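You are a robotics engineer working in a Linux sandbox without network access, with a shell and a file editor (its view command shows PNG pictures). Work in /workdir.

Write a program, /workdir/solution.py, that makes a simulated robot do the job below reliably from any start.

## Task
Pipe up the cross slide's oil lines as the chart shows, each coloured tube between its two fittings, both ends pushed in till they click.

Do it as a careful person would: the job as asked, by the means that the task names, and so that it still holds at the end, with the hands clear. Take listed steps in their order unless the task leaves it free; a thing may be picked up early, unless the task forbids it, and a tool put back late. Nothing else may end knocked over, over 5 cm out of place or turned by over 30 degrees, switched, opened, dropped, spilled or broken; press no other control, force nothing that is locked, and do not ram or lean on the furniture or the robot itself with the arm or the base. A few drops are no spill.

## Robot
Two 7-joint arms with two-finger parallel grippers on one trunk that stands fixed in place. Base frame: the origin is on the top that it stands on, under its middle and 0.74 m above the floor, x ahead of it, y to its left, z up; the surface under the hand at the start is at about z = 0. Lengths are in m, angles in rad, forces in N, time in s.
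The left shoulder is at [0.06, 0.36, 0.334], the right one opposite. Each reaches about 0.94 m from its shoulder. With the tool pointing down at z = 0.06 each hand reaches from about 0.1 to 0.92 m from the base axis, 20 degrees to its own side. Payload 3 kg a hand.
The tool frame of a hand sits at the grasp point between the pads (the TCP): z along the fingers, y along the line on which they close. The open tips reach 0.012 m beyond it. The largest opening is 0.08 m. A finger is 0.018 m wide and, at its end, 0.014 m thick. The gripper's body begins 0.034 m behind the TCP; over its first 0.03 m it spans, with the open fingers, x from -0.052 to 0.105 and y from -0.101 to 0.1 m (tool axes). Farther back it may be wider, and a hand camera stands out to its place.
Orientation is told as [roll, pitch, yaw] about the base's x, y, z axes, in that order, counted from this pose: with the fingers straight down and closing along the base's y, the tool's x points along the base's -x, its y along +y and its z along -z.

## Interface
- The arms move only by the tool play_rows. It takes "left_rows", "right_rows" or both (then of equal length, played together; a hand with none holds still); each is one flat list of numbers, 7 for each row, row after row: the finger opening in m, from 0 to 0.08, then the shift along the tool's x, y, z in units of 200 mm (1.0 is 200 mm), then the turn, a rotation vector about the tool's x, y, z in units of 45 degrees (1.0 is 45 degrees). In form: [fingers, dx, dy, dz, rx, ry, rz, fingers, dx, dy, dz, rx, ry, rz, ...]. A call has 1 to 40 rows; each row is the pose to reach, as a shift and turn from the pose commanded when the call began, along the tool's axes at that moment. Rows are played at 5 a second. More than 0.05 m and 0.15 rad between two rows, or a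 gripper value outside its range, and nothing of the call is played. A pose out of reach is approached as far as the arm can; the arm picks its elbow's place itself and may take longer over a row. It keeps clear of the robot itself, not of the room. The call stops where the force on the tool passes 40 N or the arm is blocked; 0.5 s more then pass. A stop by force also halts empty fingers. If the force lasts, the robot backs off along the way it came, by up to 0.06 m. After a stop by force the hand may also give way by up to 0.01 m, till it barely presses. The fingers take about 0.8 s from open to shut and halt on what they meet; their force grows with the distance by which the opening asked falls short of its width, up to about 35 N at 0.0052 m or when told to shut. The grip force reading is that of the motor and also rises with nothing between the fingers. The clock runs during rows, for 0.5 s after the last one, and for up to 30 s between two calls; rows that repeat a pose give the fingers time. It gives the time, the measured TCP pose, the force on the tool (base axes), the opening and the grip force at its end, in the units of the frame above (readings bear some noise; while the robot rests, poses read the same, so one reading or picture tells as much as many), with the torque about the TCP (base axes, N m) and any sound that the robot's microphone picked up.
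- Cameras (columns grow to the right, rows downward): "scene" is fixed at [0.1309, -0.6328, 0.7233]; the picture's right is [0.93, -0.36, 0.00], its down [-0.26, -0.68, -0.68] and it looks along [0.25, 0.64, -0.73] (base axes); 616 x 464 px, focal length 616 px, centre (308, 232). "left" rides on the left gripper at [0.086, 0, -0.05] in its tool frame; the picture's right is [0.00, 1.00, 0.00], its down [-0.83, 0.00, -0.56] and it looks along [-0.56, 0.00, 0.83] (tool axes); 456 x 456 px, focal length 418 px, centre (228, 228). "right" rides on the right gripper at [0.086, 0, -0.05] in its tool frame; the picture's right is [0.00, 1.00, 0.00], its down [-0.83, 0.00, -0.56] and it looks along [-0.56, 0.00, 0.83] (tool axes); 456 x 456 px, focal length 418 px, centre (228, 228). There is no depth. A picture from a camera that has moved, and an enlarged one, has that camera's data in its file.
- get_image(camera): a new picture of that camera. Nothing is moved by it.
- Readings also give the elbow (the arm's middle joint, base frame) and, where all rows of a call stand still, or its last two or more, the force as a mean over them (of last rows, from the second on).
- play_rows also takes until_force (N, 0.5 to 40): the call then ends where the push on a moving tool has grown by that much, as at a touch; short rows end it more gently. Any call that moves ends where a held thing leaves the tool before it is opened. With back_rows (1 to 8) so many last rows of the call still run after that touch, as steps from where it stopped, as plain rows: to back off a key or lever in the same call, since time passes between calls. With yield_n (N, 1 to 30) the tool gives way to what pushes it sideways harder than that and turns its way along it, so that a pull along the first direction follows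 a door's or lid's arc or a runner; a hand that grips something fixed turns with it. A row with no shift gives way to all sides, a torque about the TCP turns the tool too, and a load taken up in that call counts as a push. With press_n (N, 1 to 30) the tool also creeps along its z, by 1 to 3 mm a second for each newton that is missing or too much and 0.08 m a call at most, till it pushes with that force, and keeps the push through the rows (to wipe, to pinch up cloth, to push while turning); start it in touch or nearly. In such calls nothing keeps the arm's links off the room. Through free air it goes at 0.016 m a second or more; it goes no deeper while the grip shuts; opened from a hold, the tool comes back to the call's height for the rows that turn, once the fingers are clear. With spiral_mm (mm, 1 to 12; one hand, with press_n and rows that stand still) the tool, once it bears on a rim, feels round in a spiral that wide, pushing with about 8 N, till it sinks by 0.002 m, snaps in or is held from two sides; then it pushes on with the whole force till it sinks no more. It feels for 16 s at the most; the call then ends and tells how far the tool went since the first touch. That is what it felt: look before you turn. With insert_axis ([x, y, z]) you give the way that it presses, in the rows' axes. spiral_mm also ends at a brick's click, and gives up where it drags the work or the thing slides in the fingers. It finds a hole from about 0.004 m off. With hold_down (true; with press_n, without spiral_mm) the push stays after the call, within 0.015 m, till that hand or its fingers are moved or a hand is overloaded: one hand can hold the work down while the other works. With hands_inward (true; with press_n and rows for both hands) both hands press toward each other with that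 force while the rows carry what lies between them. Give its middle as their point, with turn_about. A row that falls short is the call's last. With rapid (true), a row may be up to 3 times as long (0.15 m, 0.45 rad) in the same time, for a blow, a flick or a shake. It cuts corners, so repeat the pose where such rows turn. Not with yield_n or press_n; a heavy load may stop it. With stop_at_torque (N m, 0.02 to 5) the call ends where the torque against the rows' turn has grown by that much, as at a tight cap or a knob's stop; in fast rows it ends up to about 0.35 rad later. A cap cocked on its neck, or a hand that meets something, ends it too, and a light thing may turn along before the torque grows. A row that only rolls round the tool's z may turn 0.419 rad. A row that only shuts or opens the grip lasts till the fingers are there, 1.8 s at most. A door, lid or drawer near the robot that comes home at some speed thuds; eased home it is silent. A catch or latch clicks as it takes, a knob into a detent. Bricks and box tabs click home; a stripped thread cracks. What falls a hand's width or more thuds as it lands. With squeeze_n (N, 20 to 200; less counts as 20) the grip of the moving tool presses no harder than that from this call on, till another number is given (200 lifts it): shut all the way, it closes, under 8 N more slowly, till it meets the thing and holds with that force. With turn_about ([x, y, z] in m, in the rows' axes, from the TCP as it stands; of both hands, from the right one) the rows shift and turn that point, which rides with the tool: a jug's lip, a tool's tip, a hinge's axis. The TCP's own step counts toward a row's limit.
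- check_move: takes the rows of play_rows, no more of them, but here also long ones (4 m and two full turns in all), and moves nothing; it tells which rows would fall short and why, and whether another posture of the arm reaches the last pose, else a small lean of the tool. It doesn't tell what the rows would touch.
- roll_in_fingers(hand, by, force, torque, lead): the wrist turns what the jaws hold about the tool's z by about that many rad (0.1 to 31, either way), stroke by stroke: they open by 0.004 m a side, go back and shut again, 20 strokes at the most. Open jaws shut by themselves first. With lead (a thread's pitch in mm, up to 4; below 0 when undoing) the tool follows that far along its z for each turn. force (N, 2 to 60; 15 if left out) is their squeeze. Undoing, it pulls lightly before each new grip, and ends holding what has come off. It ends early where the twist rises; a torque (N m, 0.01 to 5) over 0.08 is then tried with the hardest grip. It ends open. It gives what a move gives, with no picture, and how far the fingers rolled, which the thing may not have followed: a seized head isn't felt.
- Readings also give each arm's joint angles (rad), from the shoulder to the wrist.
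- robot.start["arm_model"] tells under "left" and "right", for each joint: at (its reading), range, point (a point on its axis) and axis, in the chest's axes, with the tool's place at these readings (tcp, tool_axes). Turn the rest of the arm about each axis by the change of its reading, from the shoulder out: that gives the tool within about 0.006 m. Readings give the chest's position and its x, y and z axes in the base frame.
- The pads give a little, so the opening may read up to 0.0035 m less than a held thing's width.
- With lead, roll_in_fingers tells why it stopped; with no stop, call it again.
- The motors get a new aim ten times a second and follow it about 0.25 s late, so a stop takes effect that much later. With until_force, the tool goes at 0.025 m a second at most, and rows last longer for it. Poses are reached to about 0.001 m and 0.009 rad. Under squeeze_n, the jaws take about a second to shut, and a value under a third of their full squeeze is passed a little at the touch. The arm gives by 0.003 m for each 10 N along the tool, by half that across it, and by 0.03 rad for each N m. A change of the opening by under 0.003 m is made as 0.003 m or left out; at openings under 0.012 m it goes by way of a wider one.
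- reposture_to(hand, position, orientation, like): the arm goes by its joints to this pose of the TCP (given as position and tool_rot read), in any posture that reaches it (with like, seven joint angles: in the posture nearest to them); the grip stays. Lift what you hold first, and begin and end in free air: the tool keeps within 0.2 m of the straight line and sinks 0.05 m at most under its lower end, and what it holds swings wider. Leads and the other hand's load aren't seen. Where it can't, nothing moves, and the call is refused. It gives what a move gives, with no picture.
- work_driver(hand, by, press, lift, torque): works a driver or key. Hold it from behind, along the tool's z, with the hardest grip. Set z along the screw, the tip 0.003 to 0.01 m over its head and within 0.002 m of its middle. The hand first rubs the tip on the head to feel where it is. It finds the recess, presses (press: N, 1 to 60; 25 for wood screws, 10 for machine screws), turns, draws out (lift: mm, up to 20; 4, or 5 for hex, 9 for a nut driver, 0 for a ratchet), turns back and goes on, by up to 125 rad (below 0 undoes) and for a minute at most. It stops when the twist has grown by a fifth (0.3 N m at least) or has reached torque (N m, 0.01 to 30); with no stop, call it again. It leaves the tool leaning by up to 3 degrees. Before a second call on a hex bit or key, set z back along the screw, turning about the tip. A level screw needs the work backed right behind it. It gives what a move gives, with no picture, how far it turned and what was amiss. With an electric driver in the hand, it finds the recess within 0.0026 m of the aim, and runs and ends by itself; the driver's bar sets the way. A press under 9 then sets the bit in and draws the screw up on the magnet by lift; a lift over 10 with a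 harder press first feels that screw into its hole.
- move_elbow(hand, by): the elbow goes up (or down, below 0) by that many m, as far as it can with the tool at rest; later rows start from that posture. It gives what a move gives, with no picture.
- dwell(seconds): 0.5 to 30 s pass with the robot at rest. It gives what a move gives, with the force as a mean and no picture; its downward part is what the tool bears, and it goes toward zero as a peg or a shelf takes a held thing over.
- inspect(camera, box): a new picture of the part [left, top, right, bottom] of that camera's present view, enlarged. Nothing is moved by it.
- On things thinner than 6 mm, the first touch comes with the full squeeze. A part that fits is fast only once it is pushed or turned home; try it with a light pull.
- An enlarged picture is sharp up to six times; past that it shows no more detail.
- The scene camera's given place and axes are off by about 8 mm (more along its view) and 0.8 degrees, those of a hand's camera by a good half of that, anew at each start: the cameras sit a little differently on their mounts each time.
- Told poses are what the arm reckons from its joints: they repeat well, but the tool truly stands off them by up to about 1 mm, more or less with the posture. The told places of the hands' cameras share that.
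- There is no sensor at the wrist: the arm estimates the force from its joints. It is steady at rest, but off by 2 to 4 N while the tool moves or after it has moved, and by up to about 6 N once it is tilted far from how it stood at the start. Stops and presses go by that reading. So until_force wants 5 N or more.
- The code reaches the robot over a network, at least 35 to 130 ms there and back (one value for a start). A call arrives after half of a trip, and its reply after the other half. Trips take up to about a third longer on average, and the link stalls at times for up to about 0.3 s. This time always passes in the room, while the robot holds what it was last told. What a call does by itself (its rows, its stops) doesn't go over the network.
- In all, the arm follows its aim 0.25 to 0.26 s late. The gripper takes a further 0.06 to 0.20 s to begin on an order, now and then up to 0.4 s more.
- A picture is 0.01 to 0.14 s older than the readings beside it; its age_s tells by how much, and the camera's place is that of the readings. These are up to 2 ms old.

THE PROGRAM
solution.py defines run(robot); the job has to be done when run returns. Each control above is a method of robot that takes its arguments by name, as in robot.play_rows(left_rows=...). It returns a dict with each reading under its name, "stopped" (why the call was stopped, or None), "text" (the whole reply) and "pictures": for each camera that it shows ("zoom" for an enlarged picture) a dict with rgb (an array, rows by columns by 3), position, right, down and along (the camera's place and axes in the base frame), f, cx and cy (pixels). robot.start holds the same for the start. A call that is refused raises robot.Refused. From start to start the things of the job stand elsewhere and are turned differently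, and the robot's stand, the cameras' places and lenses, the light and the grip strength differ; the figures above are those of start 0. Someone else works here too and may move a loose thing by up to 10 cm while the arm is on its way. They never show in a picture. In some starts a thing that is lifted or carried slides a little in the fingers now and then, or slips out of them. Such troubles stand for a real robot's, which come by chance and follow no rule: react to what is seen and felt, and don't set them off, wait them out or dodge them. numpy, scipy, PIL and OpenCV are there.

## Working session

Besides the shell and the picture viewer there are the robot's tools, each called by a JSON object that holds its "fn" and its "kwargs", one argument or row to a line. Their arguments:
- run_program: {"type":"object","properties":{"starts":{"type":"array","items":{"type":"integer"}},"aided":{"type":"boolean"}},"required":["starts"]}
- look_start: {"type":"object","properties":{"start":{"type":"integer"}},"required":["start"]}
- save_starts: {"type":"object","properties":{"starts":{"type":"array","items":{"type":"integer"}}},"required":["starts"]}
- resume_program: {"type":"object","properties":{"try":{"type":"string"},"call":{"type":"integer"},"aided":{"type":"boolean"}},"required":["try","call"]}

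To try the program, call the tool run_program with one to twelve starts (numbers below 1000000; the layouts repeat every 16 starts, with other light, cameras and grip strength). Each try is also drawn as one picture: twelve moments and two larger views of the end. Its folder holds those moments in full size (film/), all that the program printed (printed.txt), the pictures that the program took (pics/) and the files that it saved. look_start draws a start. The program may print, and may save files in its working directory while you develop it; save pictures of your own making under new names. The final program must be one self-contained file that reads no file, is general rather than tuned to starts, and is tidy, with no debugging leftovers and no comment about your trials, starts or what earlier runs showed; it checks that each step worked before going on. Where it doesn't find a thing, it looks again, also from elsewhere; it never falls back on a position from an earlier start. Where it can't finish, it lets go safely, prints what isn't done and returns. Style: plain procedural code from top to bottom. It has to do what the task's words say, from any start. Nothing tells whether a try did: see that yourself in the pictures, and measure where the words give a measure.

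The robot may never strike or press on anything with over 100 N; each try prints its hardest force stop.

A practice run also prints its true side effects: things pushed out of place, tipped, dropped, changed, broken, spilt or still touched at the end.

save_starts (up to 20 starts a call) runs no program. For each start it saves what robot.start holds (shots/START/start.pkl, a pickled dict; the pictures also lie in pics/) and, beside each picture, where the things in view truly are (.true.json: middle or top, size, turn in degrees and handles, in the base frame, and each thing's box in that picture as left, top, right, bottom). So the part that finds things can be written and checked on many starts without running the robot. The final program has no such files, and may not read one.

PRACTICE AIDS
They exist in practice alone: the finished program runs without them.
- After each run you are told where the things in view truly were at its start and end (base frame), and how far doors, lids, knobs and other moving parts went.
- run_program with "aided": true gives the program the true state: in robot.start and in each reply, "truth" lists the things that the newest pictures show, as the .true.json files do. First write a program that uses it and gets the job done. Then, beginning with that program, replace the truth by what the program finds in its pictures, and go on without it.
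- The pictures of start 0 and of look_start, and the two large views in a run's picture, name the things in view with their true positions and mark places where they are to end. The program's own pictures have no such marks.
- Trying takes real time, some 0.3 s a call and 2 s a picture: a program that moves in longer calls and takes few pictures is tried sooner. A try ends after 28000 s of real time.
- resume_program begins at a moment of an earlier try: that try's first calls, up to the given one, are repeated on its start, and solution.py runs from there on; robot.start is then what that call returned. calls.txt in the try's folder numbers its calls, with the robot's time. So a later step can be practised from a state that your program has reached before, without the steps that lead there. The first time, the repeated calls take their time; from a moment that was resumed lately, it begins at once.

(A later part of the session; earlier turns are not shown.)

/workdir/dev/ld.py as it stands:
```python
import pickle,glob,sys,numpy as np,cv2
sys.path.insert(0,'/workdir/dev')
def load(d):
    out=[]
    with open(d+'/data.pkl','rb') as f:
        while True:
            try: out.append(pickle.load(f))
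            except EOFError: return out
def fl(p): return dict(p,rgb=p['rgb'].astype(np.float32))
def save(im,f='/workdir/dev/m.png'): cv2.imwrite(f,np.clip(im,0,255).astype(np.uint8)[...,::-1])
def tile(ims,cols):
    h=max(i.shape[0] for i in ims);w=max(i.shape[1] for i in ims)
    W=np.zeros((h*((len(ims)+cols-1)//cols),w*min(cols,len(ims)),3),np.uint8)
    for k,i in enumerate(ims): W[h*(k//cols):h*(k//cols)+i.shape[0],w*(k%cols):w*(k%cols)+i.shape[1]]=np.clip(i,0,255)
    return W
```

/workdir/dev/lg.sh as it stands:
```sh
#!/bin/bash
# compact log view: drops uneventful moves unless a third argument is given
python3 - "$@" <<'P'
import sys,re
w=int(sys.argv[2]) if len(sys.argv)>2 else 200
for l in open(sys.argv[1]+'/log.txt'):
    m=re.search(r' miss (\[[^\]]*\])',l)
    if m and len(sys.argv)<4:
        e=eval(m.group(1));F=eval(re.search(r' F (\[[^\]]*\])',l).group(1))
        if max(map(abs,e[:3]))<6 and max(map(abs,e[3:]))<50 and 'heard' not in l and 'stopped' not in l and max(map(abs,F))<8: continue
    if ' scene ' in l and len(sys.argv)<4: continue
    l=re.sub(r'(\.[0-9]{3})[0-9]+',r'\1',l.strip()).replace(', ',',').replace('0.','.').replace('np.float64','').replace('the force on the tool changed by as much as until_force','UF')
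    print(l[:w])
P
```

{"fn": "run_program", "kwargs": {
  "starts": [33,36,39,40,32,35,41,45,47,34,38,44]
}}

```text
start 33: the program ran to its end; ended at 1091 s after 539 calls; force stops 0; side effects: none; picture: runs/028_start33/film.png
truly, at the start (base frame, m): red oil tube middle [0.299, -0.317, 0.003]; red tube end middle [0.229, -0.233, 0.006], turned -127.0 degrees; red tube end middle [0.199, -0.272, 0.006], turned -127.0 degrees; yellow oil tube middle [0.398, 0.352, 0.004]; yellow tube end middle [0.306, 0.29, 0.006], turned -46.0 degrees; yellow tube end middle [0.347, 0.256, 0.006], turned -43.0 degrees; green oil tube middle [0.508, -0.331, 0.003]; green tube end middle [0.405, -0.368, 0.006], turned -57.0 degrees; green tube end middle [0.432, -0.41, 0.006], turned -57.0 degrees; white oil tube middle [0.284, 0.483, 0.003]; white tube end middle [0.175, 0.475, 0.006], turned -73.0 degrees; white tube end middle [0.19, 0.427, 0.006], turned -73.0 degrees; orange oil tube middle [0.431, 0.377, 0.004]; orange tube end middle [0.323, 0.4, 0.006], turned -89.0 degrees; orange tube end middle [0.325, 0.351, 0.006], turned -87.0 degrees; black oil tube middle [0.312, -0.125, 0.003]
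truly, at the end (base frame, m): red oil tube middle [0.362, 0.207, 0.096]; red tube end middle [0.427, 0.185, 0.05], turned -178.0 degrees; red tube end middle [0.319, 0.15, 0.044], turned -61.0 degrees; yellow oil tube middle [0.391, 0.041, 0.102]; yellow tube end middle [0.494, 0.037, 0.058], turned 167.0 degrees; yellow tube end middle [0.319, 0.11, 0.044], turned -123.0 degrees; green oil tube middle [0.39, 0.024, 0.069]; green tube end middle [0.431, 0.079, 0.058], turned 179.0 degrees; green tube end middle [0.319, 0.07, 0.044], turned -57.0 degrees; white oil tube middle [0.361, -0.049, 0.101]; white tube end middle [0.431, -0.005, 0.058], turned 120.0 degrees; white tube end middle [0.319, 0.03, 0.044], turned -123.0 degrees; orange oil tube middle [0.417, -0.008, 0.093]; orange tube end middle [0.319, -0.01, 0.044], turned -122.0 degrees; orange tube end middle [0.431, -0.089, 0.058], turned 0.0 degrees; black oil tube middle [0.391, -0.032, 0.098]
b5+158 bSCREW+238 y1+312 yWAY+375 rOUT-421 rOUT+506 rIN+588 o4+657 oSTOP+718 g2+789 gGIB+848 w3-888 w3+967 wNUT+1058 check; All six lines are piped up.

start 36: the program ran to its end; ended at 1246 s after 610 calls; force stops 2, the hardest at 40 N; side effects: none; picture: runs/028_start36/film.png
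truly, at the start (base frame, m): red oil tube middle [0.31, -0.266, 0.003]; red tube end middle [0.205, -0.293, 0.006], turned -62.0 degrees; red tube end middle [0.228, -0.337, 0.006], turned -62.0 degrees; yellow oil tube middle [0.301, 0.218, 0.003]; yellow tube end middle [0.2, 0.258, 0.006], turned -98.0 degrees; yellow tube end middle [0.192, 0.208, 0.006], turned -98.0 degrees; green oil tube middle [0.385, -0.398, 0.003]; green tube end middle [0.283, -0.437, 0.006], turned -56.0 degrees; green tube end middle [0.31, -0.478, 0.006], turned -56.0 degrees; white oil tube middle [0.482, 0.353, 0.003]; white tube end middle [0.374, 0.366, 0.006], turned -84.0 degrees; white tube end middle [0.378, 0.316, 0.006], turned -84.0 degrees; orange oil tube middle [0.285, 0.349, 0.003]; orange tube end middle [0.176, 0.35, 0.006], turned -78.0 degrees; orange tube end middle [0.187, 0.302, 0.006], turned -78.0 degrees; black oil tube middle [0.378, -0.191, 0.003]
truly, at the end (base frame, m): red oil tube middle [0.307, 0.09, 0.058]; red tube end middle [0.269, 0.099, 0.045], turned 120.0 degrees; red tube end middle [0.377, 0.135, 0.05], turned 0.0 degrees; yellow oil tube middle [0.356, 0.045, 0.055]; yellow tube end middle [0.444, -0.013, 0.058], turned 0.0 degrees; yellow tube end middle [0.269, 0.06, 0.044], turned 123.0 degrees; green oil tube middle [0.35, -0.027, 0.096]; green tube end middle [0.381, 0.029, 0.058], turned -179.0 degrees; green tube end middle [0.269, 0.02, 0.044], turned -57.0 degrees; white oil tube middle [0.326, -0.105, 0.074]; white tube end middle [0.381, -0.055, 0.058], turned 122.0 degrees; white tube end middle [0.269, -0.021, 0.044], turned -123.0 degrees; orange oil tube middle [0.36, -0.059, 0.073]; orange tube end middle [0.38, -0.139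, 0.058], turned -121.0 degrees; orange tube end middle [0.269, -0.059, 0.044], turned 58.0 degrees; black oil tube middle [0.361, -0.132, 0.062]
b5-103 b5+174 bSCREW+236 y1-279 y1-390 y1+477 yWAY+539 w3+613 wNUT+694 rOUT-728 rOUT+805 rIN+868 o4-888 o4-904 o4-939 o4+1016 oSTOP+1076 g2+1150 gGIB+1212 check; All six lines are piped up.

start 39: the program ran to its end; ended at 1106 s after 569 calls; force stops 1, the hardest at 68 N; side effects: none; picture: runs/028_start39/film.png
truly, at the start (base frame, m): red oil tube middle [0.318, -0.159, 0.003]; red tube end middle [0.228, -0.098, 0.006], turned -111.0 degrees; yellow oil tube middle [0.538, 0.347, 0.003]; yellow tube end middle [0.429, 0.342, 0.006], turned -74.0 degrees; yellow tube end middle [0.442, 0.294, 0.006], turned -74.0 degrees; green oil tube middle [0.422, -0.377, 0.003]; green tube end middle [0.346, -0.299, 0.006], turned -123.0 degrees; green tube end middle [0.319, -0.341, 0.006], turned -123.0 degrees; white oil tube middle [0.474, 0.482, 0.003]; white tube end middle [0.377, 0.532, 0.006], turned -104.0 degrees; white tube end middle [0.365, 0.483, 0.006], turned -104.0 degrees; orange oil tube middle [0.289, 0.366, 0.003]; orange tube end middle [0.183, 0.338, 0.006], turned -62.0 degrees; orange tube end middle [0.207, 0.294, 0.006], turned -62.0 degrees; black oil tube middle [0.425, -0.126, 0.003]; black tube end middle [0.34, -0.058, 0.006], turned -115.0 degrees
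truly, at the end (base frame, m): red oil tube middle [0.37, 0.163, 0.059]; red tube end middle [0.427, 0.235, 0.05], turned 119.0 degrees; red tube end middle [0.319, 0.2, 0.044], turned -180.0 degrees; yellow oil tube middle [0.428, 0.162, 0.073]; yellow tube end middle [0.319, 0.16, 0.044], turned -123.0 degrees; yellow tube end middle [0.494, 0.087, 0.058], turned -61.0 degrees; green oil tube middle [0.388, 0.179, 0.081]; green tube end middle [0.319, 0.12, 0.044], turned -123.0 degrees; green tube end middle [0.431, 0.129, 0.058], turned -61.0 degrees; white oil tube middle [0.394, 0.118, 0.09]; white tube end middle [0.319, 0.08, 0.044], turned -122.0 degrees; white tube end middle [0.431, 0.045, 0.058], turned 0.0 degrees; orange oil tube middle [0.346, -0.056, 0.089]; orange tube end middle [0.431, -0.039, 0.058], turned 143.0 degrees; orange tube end middle [0.319, 0.04, 0.044], turned -123.0 degrees; black oil tube middle [0.411, -0.056, 0.072]
b5+148 bSCREW+221 o4-260 o4+336 oSTOP+412 y1-446 y1+518 yWAY+580 rOUT+645 rIN-687 rIN-750 rIN+818 g2+891 gGIB+952 w3+1017 wNUT+1077 check; All six lines are piped up.

start 40: the program ran to its end; ended at 1042 s after 526 calls; force stops 0; side effects: none; picture: runs/028_start40/film.png
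truly, at the start (base frame, m): red oil tube middle [0.334, -0.208, 0.003]; red tube end middle [0.236, -0.16, 0.006], turned -102.0 degrees; yellow oil tube middle [0.279, 0.208, 0.003]; yellow tube end middle [0.188, 0.14, 0.006], turned -81.0 degrees; green oil tube middle [0.435, -0.414, 0.003]; green tube end middle [0.352, -0.342, 0.006], turned -118.0 degrees; green tube end middle [0.329, -0.387, 0.006], turned -118.0 degrees; white oil tube middle [0.376, 0.445, 0.003]; white tube end middle [0.308, 0.53, 0.006], turned -129.0 degrees; white tube end middle [0.277, 0.491, 0.006], turned -129.0 degrees; orange oil tube middle [0.287, 0.355, 0.003]; orange tube end middle [0.18, 0.374, 0.006], turned -87.0 degrees; orange tube end middle [0.183, 0.324, 0.006], turned -87.0 degrees; black oil tube middle [0.3, 0.021, 0.03]; black tube end middle [0.229, -0.033, 0.006], turned -57.0 degrees; black tube end middle [0.256, -0.076, 0.006], turned -57.0 degrees
truly, at the end (base frame, m): red oil tube middle [0.384, 0.11, 0.09]; red tube end middle [0.427, 0.185, 0.05], turned 179.0 degrees; red tube end middle [0.319, 0.15, 0.044], turned -27.0 degrees; yellow oil tube middle [0.403, 0.032, 0.071]; yellow tube end middle [0.494, 0.037, 0.058], turned 179.0 degrees; yellow tube end middle [0.319, 0.11, 0.044], turned -58.0 degrees; green oil tube middle [0.419, 0.083, 0.073]; green tube end middle [0.319, 0.07, 0.044], turned -123.0 degrees; green tube end middle [0.431, 0.079, 0.058], turned -1.0 degrees; white oil tube middle [0.412, 0.033, 0.069]; white tube end middle [0.319, 0.03, 0.044], turned -123.0 degrees; white tube end middle [0.431, -0.005, 0.058], turned 88.0 degrees; orange oil tube middle [0.356, -0.099, 0.061]; orange tube end middle [0.319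, -0.01, 0.044], turned 57.0 degrees; orange tube end middle [0.431, -0.089, 0.058], turned -119.0 degrees; black oil tube middle [0.409, -0.014, 0.069]
y1+155 yWAY+216 b5+284 bSCREW+346 rOUT+415 rIN-455 rIN+516 o4-537 o4-550 o4-587 o4+667 oSTOP+742 g2+814 gGIB+879 w3+949 wNUT+1010 check; All six lines are piped up.

start 32: the program ran to its end; ended at 1392 s after 698 calls; force stops 0; side effects: none; picture: runs/028_start32/film.png
truly, at the start (base frame, m): red oil tube middle [0.247, -0.193, 0.005]; red tube end middle [0.163, -0.126, 0.006], turned -120.0 degrees; red tube end middle [0.139, -0.17, 0.006], turned -120.0 degrees; yellow oil tube middle [0.295, 0.268, 0.006]; yellow tube end middle [0.227, 0.252, 0.009], turned -110.0 degrees; yellow tube end middle [0.192, 0.226, 0.006], turned -122.0 degrees; green oil tube middle [0.353, -0.232, 0.003]; green tube end middle [0.244, -0.24, 0.006], turned -72.0 degrees; green tube end middle [0.259, -0.288, 0.006], turned -72.0 degrees; white oil tube middle [0.368, 0.597, 0.003]; white tube end middle [0.262, 0.57, 0.006], turned -63.0 degrees; white tube end middle [0.285, 0.526, 0.006], turned -63.0 degrees; orange oil tube middle [0.295, 0.324, 0.003]; orange tube end middle [0.196, 0.371, 0.006], turned -102.0 degrees; orange tube end middle [0.186, 0.322, 0.006], turned -102.0 degrees; black oil tube middle [0.25, -0.069, 0.003]
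truly, at the end (base frame, m): red oil tube middle [0.331, 0.167, 0.051]; red tube end middle [0.269, 0.2, 0.044], turned -120.0 degrees; red tube end middle [0.377, 0.235, 0.05], turned -180.0 degrees; yellow oil tube middle [0.349, 0.095, 0.047]; yellow tube end middle [0.269, 0.16, 0.044], turned -123.0 degrees; yellow tube end middle [0.444, 0.087, 0.058], turned -155.0 degrees; green oil tube middle [0.341, 0.181, 0.076]; green tube end middle [0.269, 0.12, 0.044], turned -123.0 degrees; green tube end middle [0.381, 0.129, 0.058], turned -86.0 degrees; white oil tube middle [0.35, 0.115, 0.093]; white tube end middle [0.269, 0.08, 0.044], turned -122.0 degrees; white tube end middle [0.381, 0.045, 0.058], turned -60.0 degrees; orange oil tube middle [0.314, -0.018, 0.056]; orange tube end middle [0.381, -0.039, 0.058], turned 119.0 degrees; orange tube end middle [0.269, 0.04, 0.044], turned -123.0 degrees; black oil tube middle [0.362, -0.042, 0.071]
y1-116 y1+198 yWAY+262 b5+336 bSCREW+408 o4-425 o4-438 o4-446 o4-459 o4-472 o4-485 o4-525 o4+602 oSTOP+679 rOUT-743 rOUT+815 rIN-878 rIN-910 rIN-939 rIN-979 rIN+1041 g2+1117 gGIB-1170 gGIB+1234 w3+1302 wNUT+1363 check; All six lines are piped up.

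start 35: the program ran to its end; ended at 1126 s after 587 calls; force stops 0; side effects: none; picture: runs/028_start35/film.png
truly, at the start (base frame, m): red oil tube middle [0.348, -0.144, 0.007]; red tube end middle [0.243, -0.152, 0.006], turned -73.0 degrees; red tube end middle [0.258, -0.2, 0.006], turned -73.0 degrees; yellow oil tube middle [0.319, 0.293, 0.003]; yellow tube end middle [0.212, 0.317, 0.006], turned -89.0 degrees; yellow tube end middle [0.213, 0.267, 0.006], turned -89.0 degrees; green oil tube middle [0.363, -0.409, 0.003]; green tube end middle [0.258, -0.378, 0.006], turned -94.0 degrees; green tube end middle [0.255, -0.428, 0.006], turned -94.0 degrees; white oil tube middle [0.495, 0.466, 0.003]; white tube end middle [0.389, 0.436, 0.006], turned -88.0 degrees; orange oil tube middle [0.537, 0.401, 0.003]; orange tube end middle [0.429, 0.387, 0.006], turned -70.0 degrees; orange tube end middle [0.446, 0.34, 0.006], turned -70.0 degrees; black oil tube middle [0.437, -0.219, 0.003]; black tube end middle [0.352, -0.15, 0.006], turned -117.0 degrees
truly, at the end (base frame, m): red oil tube middle [0.382, 0.205, 0.048]; red tube end middle [0.319, 0.15, 0.044], turned -179.0 degrees; red tube end middle [0.427, 0.185, 0.05], turned 1.0 degrees; yellow oil tube middle [0.387, 0.023, 0.08]; yellow tube end middle [0.494, 0.037, 0.058], turned -180.0 degrees; yellow tube end middle [0.319, 0.11, 0.044], turned -92.0 degrees; green oil tube middle [0.389, 0.023, 0.072]; green tube end middle [0.431, 0.079, 0.058], turned 93.0 degrees; green tube end middle [0.319, 0.07, 0.044], turned -57.0 degrees; white oil tube middle [0.403, 0.064, 0.08]; white tube end middle [0.319, 0.03, 0.044], turned -123.0 degrees; white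 tube end middle [0.431, -0.005, 0.058], turned 0.0 degrees; orange oil tube middle [0.349, -0.106, 0.091]; orange tube end middle [0.431, -0.089, 0.058], turned 120.0 degrees; orange tube end middle [0.319, -0.01, 0.044], turned -123.0 degrees; black oil tube middle [0.413, -0.004, 0.068]
b5+148 bSCREW+208 rOUT-225 rOUT-243 rOUT-265 rOUT-298 rOUT+371 rIN-428 rIN+486 y1-527 y1+600 yWAY+662 o4+729 oSTOP+802 g2-836 g2+910 gGIB+969 w3+1038 wNUT+1096 check; All six lines are piped up.

start 41: the program ran to its end; ended at 1435 s after 748 calls; force stops 0; side effects: none; picture: runs/028_start41/film.png
truly, at the start (base frame, m): red oil tube middle [0.325, -0.285, 0.003]; red tube end middle [0.22, -0.258, 0.006], turned -91.0 degrees; red tube end middle [0.219, -0.308, 0.006], turned -91.0 degrees; yellow oil tube middle [0.464, 0.252, 0.003]; yellow tube end middle [0.38, 0.321, 0.006], turned -116.0 degrees; yellow tube end middle [0.357, 0.276, 0.006], turned -116.0 degrees; green oil tube middle [0.437, -0.318, 0.003]; green tube end middle [0.33, -0.341, 0.006], turned -71.0 degrees; green tube end middle [0.35, -0.385, 0.006], turned -65.0 degrees; white oil tube middle [0.45, 0.469, 0.003]; white tube end middle [0.34, 0.47, 0.006], turned -77.0 degrees; white tube end middle [0.352, 0.421, 0.006], turned -77.0 degrees; orange oil tube middle [0.309, 0.315, 0.003]; orange tube end middle [0.214, 0.291, 0.006], turned -80.0 degrees; orange tube end middle [0.223, 0.241, 0.006], turned -80.0 degrees; black oil tube middle [0.415, -0.193, 0.003]
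truly, at the end (base frame, m): red oil tube middle [0.282, 0.208, 0.056]; red tube end middle [0.269, 0.15, 0.044], turned -1.0 degrees; red tube end middle [0.377, 0.185, 0.05], turned 144.0 degrees; yellow oil tube middle [0.375, 0.112, 0.066]; yellow tube end middle [0.269, 0.11, 0.044], turned -122.0 degrees; yellow tube end middle [0.444, 0.037, 0.058], turned 58.0 degrees; green oil tube middle [0.334, 0.13, 0.086]; green tube end middle [0.269, 0.07, 0.044], turned -122.0 degrees; green tube end middle [0.381, 0.079, 0.058], turned -30.0 degrees; white oil tube middle [0.353, 0.061, 0.065]; white tube end middle [0.269, 0.03, 0.044], turned -123.0 degrees; white tube end middle [0.381, -0.005, 0.058], turned -1.0 degrees; orange oil tube middle [0.326, -0.086, 0.054]; orange tube end middle [0.381, -0.089, 0.058], turned 1.0 degrees; orange tube end middle [0.269, -0.01, 0.044], turned 85.0 degrees; black oil tube middle [0.368, -0.109, 0.074]
o4-119 o4+197 oSTOP+274 b5+345 bSCREW-387 bSCREW+476 y1+545 yWAY-662 yWAY+731 rOUT-772 rOUT+841 rIN-908 rIN-972 rIN-1031 rIN+1092 w3+1158 wNUT+1218 g2+1294 gGIB+1355 check 1:0.57/1.5; check; All six lines are piped up.

start 45: the program ran to its end; ended at 1173 s after 585 calls; force stops 0; side effects: none; picture: runs/028_start45/film.png
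truly, at the start (base frame, m): red oil tube middle [0.458, -0.256, 0.004]; red tube end middle [0.35, -0.232, 0.006], turned -91.0 degrees; red tube end middle [0.355, -0.285, 0.006], turned -87.0 degrees; yellow oil tube middle [0.298, 0.284, 0.003]; yellow tube end middle [0.189, 0.288, 0.006], turned -79.0 degrees; yellow tube end middle [0.199, 0.239, 0.006], turned -79.0 degrees; green oil tube middle [0.407, -0.32, 0.003]; green tube end middle [0.304, -0.356, 0.006], turned -58.0 degrees; green tube end middle [0.331, -0.398, 0.006], turned -58.0 degrees; white oil tube middle [0.456, 0.497, 0.003]; white tube end middle [0.348, 0.491, 0.006], turned -74.0 degrees; white tube end middle [0.362, 0.443, 0.006], turned -74.0 degrees; orange oil tube middle [0.307, 0.372, 0.003]; orange tube end middle [0.207, 0.415, 0.006], turned -100.0 degrees; orange tube end middle [0.198, 0.366, 0.006], turned -100.0 degrees; black oil tube middle [0.24, -0.146, 0.003]
truly, at the end (base frame, m): red oil tube middle [0.309, 0.109, 0.071]; red tube end middle [0.377, 0.185, 0.05], turned 178.0 degrees; red tube end middle [0.268, 0.15, 0.044], turned -180.0 degrees; yellow oil tube middle [0.375, 0.112, 0.066]; yellow tube end middle [0.269, 0.11, 0.044], turned -123.0 degrees; yellow tube end middle [0.444, 0.037, 0.058], turned 88.0 degrees; green oil tube middle [0.35, 0.124, 0.077]; green tube end middle [0.381, 0.078, 0.058], turned -120.0 degrees; green tube end middle [0.269, 0.07, 0.044], turned -57.0 degrees; white oil tube middle [0.352, 0.058, 0.07]; white tube end middle [0.269, 0.03, 0.044], turned -123.0 degrees; white tube end middle [0.381, -0.005, 0.058], turned 59.0 degrees; orange oil tube middle [0.366, -0.008, 0.079]; orange tube end middle [0.269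, -0.01, 0.044], turned -123.0 degrees; orange tube end middle [0.381, -0.089, 0.058], turned 0.0 degrees; black oil tube middle [0.363, -0.002, 0.071]
b5+148 bSCREW+209 y1-248 y1+332 yWAY+397 o4-433 o4+508 oSTOP+572 rOUT+653 rIN-722 rIN-765 rIN-802 rIN+863 w3+934 wNUT+993 g2+1064 gGIB+1141 check; All six lines are piped up.

start 47: the program ran to its end; ended at 1339 s after 653 calls; force stops 0; side effects: none; picture: runs/028_start47/film.png
truly, at the start (base frame, m): red oil tube middle [0.305, -0.152, 0.004]; red tube end middle [0.198, -0.128, 0.006], turned -90.0 degrees; red tube end middle [0.201, -0.178, 0.006], turned -88.0 degrees; yellow oil tube middle [0.474, 0.363, 0.003]; yellow tube end middle [0.386, 0.426, 0.006], turned -115.0 degrees; yellow tube end middle [0.365, 0.381, 0.006], turned -115.0 degrees; green oil tube middle [0.327, -0.208, 0.004]; green tube end middle [0.221, -0.222, 0.006], turned -70.0 degrees; green tube end middle [0.233, -0.268, 0.006], turned -68.0 degrees; white oil tube middle [0.477, 0.515, 0.003]; white tube end middle [0.4, 0.592, 0.006], turned -122.0 degrees; white tube end middle [0.374, 0.549, 0.006], turned -122.0 degrees; orange oil tube middle [0.335, 0.317, 0.006]; orange tube end middle [0.252, 0.383, 0.006], turned -118.0 degrees; orange tube end middle [0.229, 0.338, 0.006], turned -118.0 degrees; black oil tube middle [0.465, -0.068, 0.003]
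truly, at the end (base frame, m): red oil tube middle [0.341, 0.229, 0.059]; red tube end middle [0.427, 0.285, 0.05], turned 179.0 degrees; red tube end middle [0.319, 0.25, 0.044], turned 87.0 degrees; yellow oil tube middle [0.429, 0.215, 0.065]; yellow tube end middle [0.319, 0.21, 0.044], turned -120.0 degrees; yellow tube end middle [0.494, 0.137, 0.058], turned 60.0 degrees; green oil tube middle [0.381, 0.231, 0.082]; green tube end middle [0.431, 0.179, 0.058], turned -151.0 degrees; green tube end middle [0.319, 0.17, 0.044], turned 57.0 degrees; white oil tube middle [0.369, 0.056, 0.085]; white tube end middle [0.432, 0.095, 0.058], turned 95.0 degrees; white tube end middle [0.319, 0.13, 0.044], turned -62.0 degrees; orange oil tube middle [0.415, 0.084, 0.069]; orange tube end middle [0.319, 0.09, 0.044], turned -121.0 degrees; orange tube end middle [0.431, 0.011, 0.058], turned 89.0 degrees; black oil tube middle [0.415, 0.1, 0.069]
b5+148 bSCREW+206 o4-239 o4+310 oSTOP+374 y1+444 yWAY+508 rOUT+574 rIN-605 rIN-732 rIN+795 g2-814 g2-833 g2-875 g2+963 gGIB+1026 w3-1143 w3+1236 wNUT+1309 check; All six lines are piped up.

start 34: the program ran to its end; ended at 1091 s after 558 calls; force stops 0; side effects: none; picture: runs/028_start34/film.png
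truly, at the start (base frame, m): red oil tube middle [0.344, -0.187, 0.003]; red tube end middle [0.238, -0.162, 0.006], turned -90.0 degrees; red tube end middle [0.238, -0.212, 0.006], turned -90.0 degrees; yellow oil tube middle [0.306, 0.335, 0.006]; yellow tube end middle [0.201, 0.309, 0.006], turned 99.0 degrees; yellow tube end middle [0.238, 0.263, 0.007], turned 144.0 degrees; green oil tube middle [0.399, -0.34, 0.003]; green tube end middle [0.317, -0.269, 0.006], turned -118.0 degrees; green tube end middle [0.294, -0.313, 0.006], turned -118.0 degrees; white oil tube middle [0.29, 0.421, 0.003]; white tube end middle [0.212, 0.499, 0.006], turned -125.0 degrees; white tube end middle [0.188, 0.456, 0.006], turned -122.0 degrees; orange oil tube middle [0.392, 0.479, 0.003]; orange tube end middle [0.294, 0.528, 0.006], turned -104.0 degrees; orange tube end middle [0.282, 0.479, 0.006], turned -104.0 degrees; black oil tube middle [0.453, -0.089, 0.003]
truly, at the end (base frame, m): red oil tube middle [0.371, 0.205, 0.061]; red tube end middle [0.427, 0.285, 0.05], turned 179.0 degrees; red tube end middle [0.318, 0.25, 0.044], turned 167.0 degrees; yellow oil tube middle [0.418, 0.22, 0.09]; yellow tube end middle [0.319, 0.21, 0.044], turned -62.0 degrees; yellow tube end middle [0.494, 0.137, 0.058], turned 59.0 degrees; green oil tube middle [0.402, 0.221, 0.094]; green tube end middle [0.319, 0.17, 0.044], turned -122.0 degrees; green tube end middle [0.431, 0.178, 0.058], turned 47.0 degrees; white oil tube middle [0.404, 0.162, 0.072]; white tube end middle [0.319, 0.13, 0.044], turned -63.0 degrees; white tube end middle [0.431, 0.095, 0.058], turned 61.0 degrees; orange oil tube middle [0.413, 0.095, 0.083]; orange tube end middle [0.319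, 0.09, 0.044], turned -122.0 degrees; orange tube end middle [0.431, 0.011, 0.058], turned 59.0 degrees; black oil tube middle [0.415, 0.099, 0.068]
y1-120 y1+197 yWAY+260 b5+327 bSCREW+389 rOUT+456 rIN-487 rIN-518 rIN+606 w3-648 w3+726 wNUT+789 o4+857 oSTOP+919 g2+994 gGIB+1061 check; All six lines are piped up.

start 38: the program ran to its end; ended at 1309 s after 659 calls; force stops 0; side effects: none; picture: runs/028_start38/film.png
truly, at the start (base frame, m): red oil tube middle [0.308, -0.135, 0.003]; red tube end middle [0.198, -0.122, 0.006], turned -79.0 degrees; red tube end middle [0.207, -0.171, 0.006], turned -79.0 degrees; yellow oil tube middle [0.432, 0.252, 0.003]; yellow tube end middle [0.347, 0.271, 0.006], turned -107.0 degrees; yellow tube end middle [0.324, 0.245, 0.006], turned -118.0 degrees; green oil tube middle [0.355, -0.359, 0.003]; green tube end middle [0.246, -0.367, 0.006], turned -73.0 degrees; green tube end middle [0.261, -0.415, 0.006], turned -73.0 degrees; white oil tube middle [0.371, 0.429, 0.003]; white tube end middle [0.281, 0.474, 0.006], turned -117.0 degrees; white tube end middle [0.259, 0.43, 0.006], turned -117.0 degrees; orange oil tube middle [0.543, 0.358, 0.003]; orange tube end middle [0.441, 0.397, 0.006], turned -98.0 degrees; orange tube end middle [0.434, 0.348, 0.006], turned -98.0 degrees; black oil tube middle [0.519, -0.174, 0.003]
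truly, at the end (base frame, m): red oil tube middle [0.372, 0.14, 0.068]; red tube end middle [0.427, 0.185, 0.05], turned -180.0 degrees; red tube end middle [0.319, 0.15, 0.044], turned -2.0 degrees; yellow oil tube middle [0.393, 0.086, 0.068]; yellow tube end middle [0.494, 0.037, 0.058], turned -61.0 degrees; yellow tube end middle [0.319, 0.11, 0.044], turned -58.0 degrees; green oil tube middle [0.383, 0.139, 0.092]; green tube end middle [0.319, 0.07, 0.044], turned -57.0 degrees; green tube end middle [0.431, 0.079, 0.058], turned -60.0 degrees; white oil tube middle [0.396, 0.064, 0.073]; white tube end middle [0.319, 0.03, 0.044], turned -123.0 degrees; white tube end middle [0.431, -0.005, 0.058], turned 0.0 degrees; orange oil tube middle [0.348, -0.105, 0.087]; orange tube end middle [0.431, -0.089, 0.058], turned 121.0 degrees; orange tube end middle [0.319, -0.01, 0.044], turned -123.0 degrees; black oil tube middle [0.404, -0.102, 0.059]
rOUT+145 rIN-215 rIN+277 y1+351 yWAY-371 yWAY-384 yWAY-412 yWAY-428 yWAY-490 yWAY-510 yWAY-560 yWAY+623 b5+688 bSCREW+762 o4+832 oSTOP+907 g2-940 g2+1015 gGIB-1051 gGIB+1139 w3+1206 wNUT+1282 check; All six lines are piped up.

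start 44: the program ran to its end; ended at 1452 s after 917 calls; force stops 0; side effects: none; picture: runs/028_start44/film.png
truly, at the start (base frame, m): red oil tube middle [0.437, -0.232, 0.003]; red tube end middle [0.358, -0.156, 0.006], turned -120.0 degrees; red tube end middle [0.333, -0.2, 0.006], turned -120.0 degrees; yellow oil tube middle [0.386, 0.393, 0.003]; yellow tube end middle [0.277, 0.361, 0.006], turned -63.0 degrees; yellow tube end middle [0.31, 0.322, 0.006], turned -66.0 degrees; green oil tube middle [0.301, -0.257, 0.003]; white oil tube middle [0.294, 0.51, 0.003]; white tube end middle [0.208, 0.557, 0.006], turned -123.0 degrees; white tube end middle [0.18, 0.516, 0.006], turned -123.0 degrees; orange oil tube middle [0.4, 0.436, 0.004]; orange tube end middle [0.302, 0.48, 0.006], turned -102.0 degrees; orange tube end middle [0.292, 0.445, 0.006], turned -104.0 degrees; black oil tube middle [0.469, -0.084, 0.003]; black tube end middle [0.368, -0.043, 0.006], turned -99.0 degrees; black tube end middle [0.36, -0.092, 0.006], turned -99.0 degrees
truly, at the end (base frame, m): red oil tube middle [0.368, 0.213, 0.05]; red tube end middle [0.427, 0.285, 0.05], turned 180.0 degrees; red tube end middle [0.319, 0.25, 0.044], turned -151.0 degrees; yellow oil tube middle [0.43, 0.214, 0.067]; yellow tube end middle [0.319, 0.21, 0.044], turned -123.0 degrees; yellow tube end middle [0.494, 0.137, 0.058], turned 26.0 degrees; green oil tube middle [0.378, 0.209, 0.09]; green tube end middle [0.432, 0.178, 0.061], turned -120.0 degrees; green tube end middle [0.319, 0.17, 0.044], turned -123.0 degrees; white oil tube middle [0.393, 0.16, 0.067]; white tube end middle [0.319, 0.13, 0.044], turned -123.0 degrees; white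 tube end middle [0.431, 0.095, 0.058], turned 61.0 degrees; orange oil tube middle [0.412, 0.086, 0.079]; orange tube end middle [0.319, 0.09, 0.044], turned -123.0 degrees; orange tube end middle [0.431, 0.011, 0.058], turned 96.0 degrees; black oil tube middle [0.415, 0.097, 0.069]
b5+150 bSCREW+211 y1-245 y1+319 yWAY+383 o4-401 o4+470 oSTOP+532 rOUT+602 rIN-641 rIN-679 rIN+750 w3-792 w3+877 wNUT+942 g2-981 g2+1062 gGIB+1127 check GIB:0.47/2.5; check GIB:0.48/2.5; check GIB:0.43/3.0; check GIB:0.49/3.5; check GIB:0.47/3.5; check GIB:0.47/3.0; Not done: the green tube is not home in GIB.
```

```bash
cd /workdir; cp solution.py dev/old/v28_solution.py; mkdir -p dev/old/v28; cp dev/{src,part2,chart,part3}.py dev/old/v28/; dev/lg.sh runs/028_start44 200 all | tail -75 | head -62 | grep -v -E "w .0(8|79)" ; for s in 36 39; do echo == $s; dev/lg.sh runs/028_start$s 260 all | grep -B7 -A4 "passed its" | sed "s/\['stops so far[^]]*\]//"; done
```

```text
[643 1206] CHECK 5:.53/.0 SCREW:.53/.0 1:.44/.0 WAY:.49/-.5 4:.50/.0 STOP:.50/.0 OUT:.37/.0 IN:.49/-.5 3:.52/.0 NUT:.58/.0 2:.51/-.5 GIB:.48/2.5
[645 1223] left to [.430,.179,.21,.6,.0] miss [0,0,0,2,4,5] q [-.14,-.24,.61,2.65,.21,.71,.9] F [-.5,-1.1,-.3] w .025
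[646 1225] left to [.430,.179,.11,.6,.0] miss [1,0,0,2,3,-2] q [-.19,.09,.61,2.69,-.14,.38,1.15] F [-1.1,-.3,.4] w .026
[647 1228] left to [.430,.179,.07,.6,.0] miss [0,0,1,1,-7,0] q [-.09,.24,.46,2.66,-.4,.28,1.35] F [.2,-.6,2.1] w .025
[648 1230] left fingers .0 .012 36.4 [-1.4,-2.0,3.0]
[649 1236] HOME GIB ["left joints allow a turn about the tool's z of: [5.585,-1.7",'the left tool went since the first touch: [.0,-.002,.0','stopped in row 5 (left hand): it sank and bears again,or is
[650 1238] left fingers .026 .026 .0 [.3,-1.3,.7]
[651 1239] left to [.430,.176,.090,.598,-.016] miss [0,0,0,0,0,0] q [-.08,.17,.5,2.65,-.32,.39,1.31] F [-1.2,-.9,-.6] w .026
[652 1241] left fingers .07 .070 .0 [-1.2,-.9,-.6]
[653 1243] left to [.430,.176,.150,.598,-.016] miss [0,0,0,0,0,0] q [-.1,-.05,.57,2.66,-.02,.55,1.09] F [.1,-1.2,-2.6] w .070
[654 1245] left to [.430,.176,.230,.598,-.016] miss [0,1,0,1,0,-2] q [-.04,-.27,.52,2.61,.14,.8,.96] F [.0,-2.0,-.9] w .070
[711 1266] CHECK 5:.51/.0 SCREW:.51/.0 1:.44/.0 WAY:.50/-.5 4:.49/.0 STOP:.49/-.5 OUT:.40/.0 IN:.51/-.5 3:.54/.0 NUT:.58/.0 2:.51/.0 GIB:.43/3.0
[713 1279] left to [.430,.179,.21,1.1,.0] miss [0,0,1,1,5,2] q [.0,-.23,.46,2.65,.17,.7,1.43] F [-.4,-1.7,.3] w .025
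[714 1282] left to [.430,.179,.11,1.1,.0] miss [0,0,1,1,-2,-2] q [-.03,.08,.47,2.69,-.1,.38,1.63] F [-.3,-.4,-.8] w .025
[715 1285] left to [.430,.179,.07,1.1,.0] miss [0,1,-1,1,-2,0] q [.03,.23,.36,2.67,-.3,.27,1.78] F [.6,-1.4,.3] w .025
[716 1286] left fingers .0 .012 36.2 [2.5,-3.3,1.4]
[717 1294] HOME GIB ["left joints allow a turn about the tool's z of: [6.109,-1.3",'the left tool went since the first touch: [-.000,-.000,','stopped in row 5 (left hand): it sank and bears again,or i
[718 1295] left fingers .026 .026 .1 [.3,-1.4,-.5]
[719 1296] left to [.430,.179,.090,1.096,.014] miss [0,0,-1,0,1,0] q [-.03,.16,.44,2.69,-.17,.31,1.66] F [1.1,-2.0,-1.0] w .026
[720 1298] left fingers .07 .070 .1 [1.0,-2.2,-1.5]
[721 1300] left to [.430,.179,.150,1.096,.014] miss [0,0,0,0,1,0] q [-.04,-.06,.51,2.7,.09,.49,1.48] F [-.1,-1.5,-1.7] w .070
[722 1302] left to [.430,.179,.230,1.096,.014] miss [-1,-1,0,0,1,-2] q [-.0,-.29,.47,2.64,.21,.76,1.4] F [-.1,-1.0,-.4] w .070
[779 1324] CHECK 5:.52/.0 SCREW:.52/.0 1:.45/.0 WAY:.48/.0 4:.47/.5 STOP:.51/.0 OUT:.45/.0 IN:.50/-.5 3:.53/.0 NUT:.59/.0 2:.54/.0 GIB:.49/3.5
[781 1341] left to [.430,.179,.21,-1.1,.0] miss [0,0,-1,-7,-2,5] q [.48,-.21,-.03,2.66,-.01,.68,-.64] F [-.3,-1.2,-.3] w .026
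[782 1344] left to [.430,.179,.11,-1.1,.0] miss [0,1,0,4,0,3] q [.48,.07,-.02,2.69,-.0,.38,-.64] F [-.3,-2.5,-.3] w .026
[783 1347] left to [.430,.179,.07,-1.1,.0] miss [0,0,0,4,0,-5] q [.46,.21,-.01,2.67,.02,.26,-.66] F [-.9,-.9,.4] w .026
[784 1348] left fingers .0 .011 36.0 [1.4,.9,.8]
[785 1353] HOME GIB ["left joints allow a turn about the tool's z of: [3.84,-3.49",'the left tool went since the first touch: [.000,.001,-','stopped in row 5 (left hand): it sank and bears again,or is
[786 1355] left fingers .026 .026 .0 [-.2,-3.4,-.8]
[787 1356] left to [.431,.180,.089,-1.098,-.007] miss [0,0,-1,0,0,0] q [.42,.14,.03,2.68,.06,.33,-.7] F [.9,.2,.3] w .026
[788 1358] left fingers .07 .069 .1 [.8,.2,.3]
[789 1360] left to [.431,.180,.149,-1.098,-.007] miss [0,0,1,0,0,0] q [.42,-.04,.03,2.68,.05,.52,-.7] F [.1,-1.6,-.6] w .069
[790 1362] left to [.431,.180,.229,-1.098,-.007] miss [1,1,-1,0,0,0] q [.41,-.24,.03,2.63,.04,.76,-.69] F [-.5,-1.3,-.7] w .069
[847 1381] CHECK 5:.52/.0 SCREW:.52/.0 1:.45/.0 WAY:.47/.0 4:.46/.0 STOP:.51/.0 OUT:.43/.0 IN:.50/-.5 3:.51/.0 NUT:.57/.0 2:.50/.0 GIB:.47/3.5
[849 1395] left to [.430,.179,.21,.0,.0] miss [-2,-1,1,-2,3,-2] q [.22,-.22,.25,2.66,.09,.7,.39] F [.2,-2.2,.5] w .025
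[850 1397] left to [.430,.179,.11,.0,.0] miss [1,0,1,-2,2,-2] q [.19,.08,.25,2.68,-.04,.39,.48] F [-.7,-.9,.3] w .025
[851 1400] left to [.430,.179,.07,.0,.0] miss [0,1,0,-2,2,-2] q [.22,.21,.2,2.67,-.15,.27,.56] F [.4,-1.1,-.7] w .025
[852 1402] left fingers .0 .011 35.9 [-.1,-3.9,-.3]
[853 1409] HOME GIB ["left joints allow a turn about the tool's z of: [4.887,-2.4",'the left tool went since the first touch: [-.000,-.001,','stopped in row 5 (left hand): it sank and bears again,or i
== 36
== 39
```

```bash
cd /workdir/dev; cat > t21.py <<'E'
from ld import *
L=load(sys.argv[1]); n=sys.argv[2]
C=[e for e in L if e['tag']=='check'];W=[e for e in L if e['tag']=='whole']
save(tile([e['pic']['rgb'] for e in W[:4]]+[p['rgb'] for e in (C[0],C[-1]) for p in e['pics'][n]],4))
E
python t21.py ../runs/028_start44 GIB
```

```text
(no output)
```

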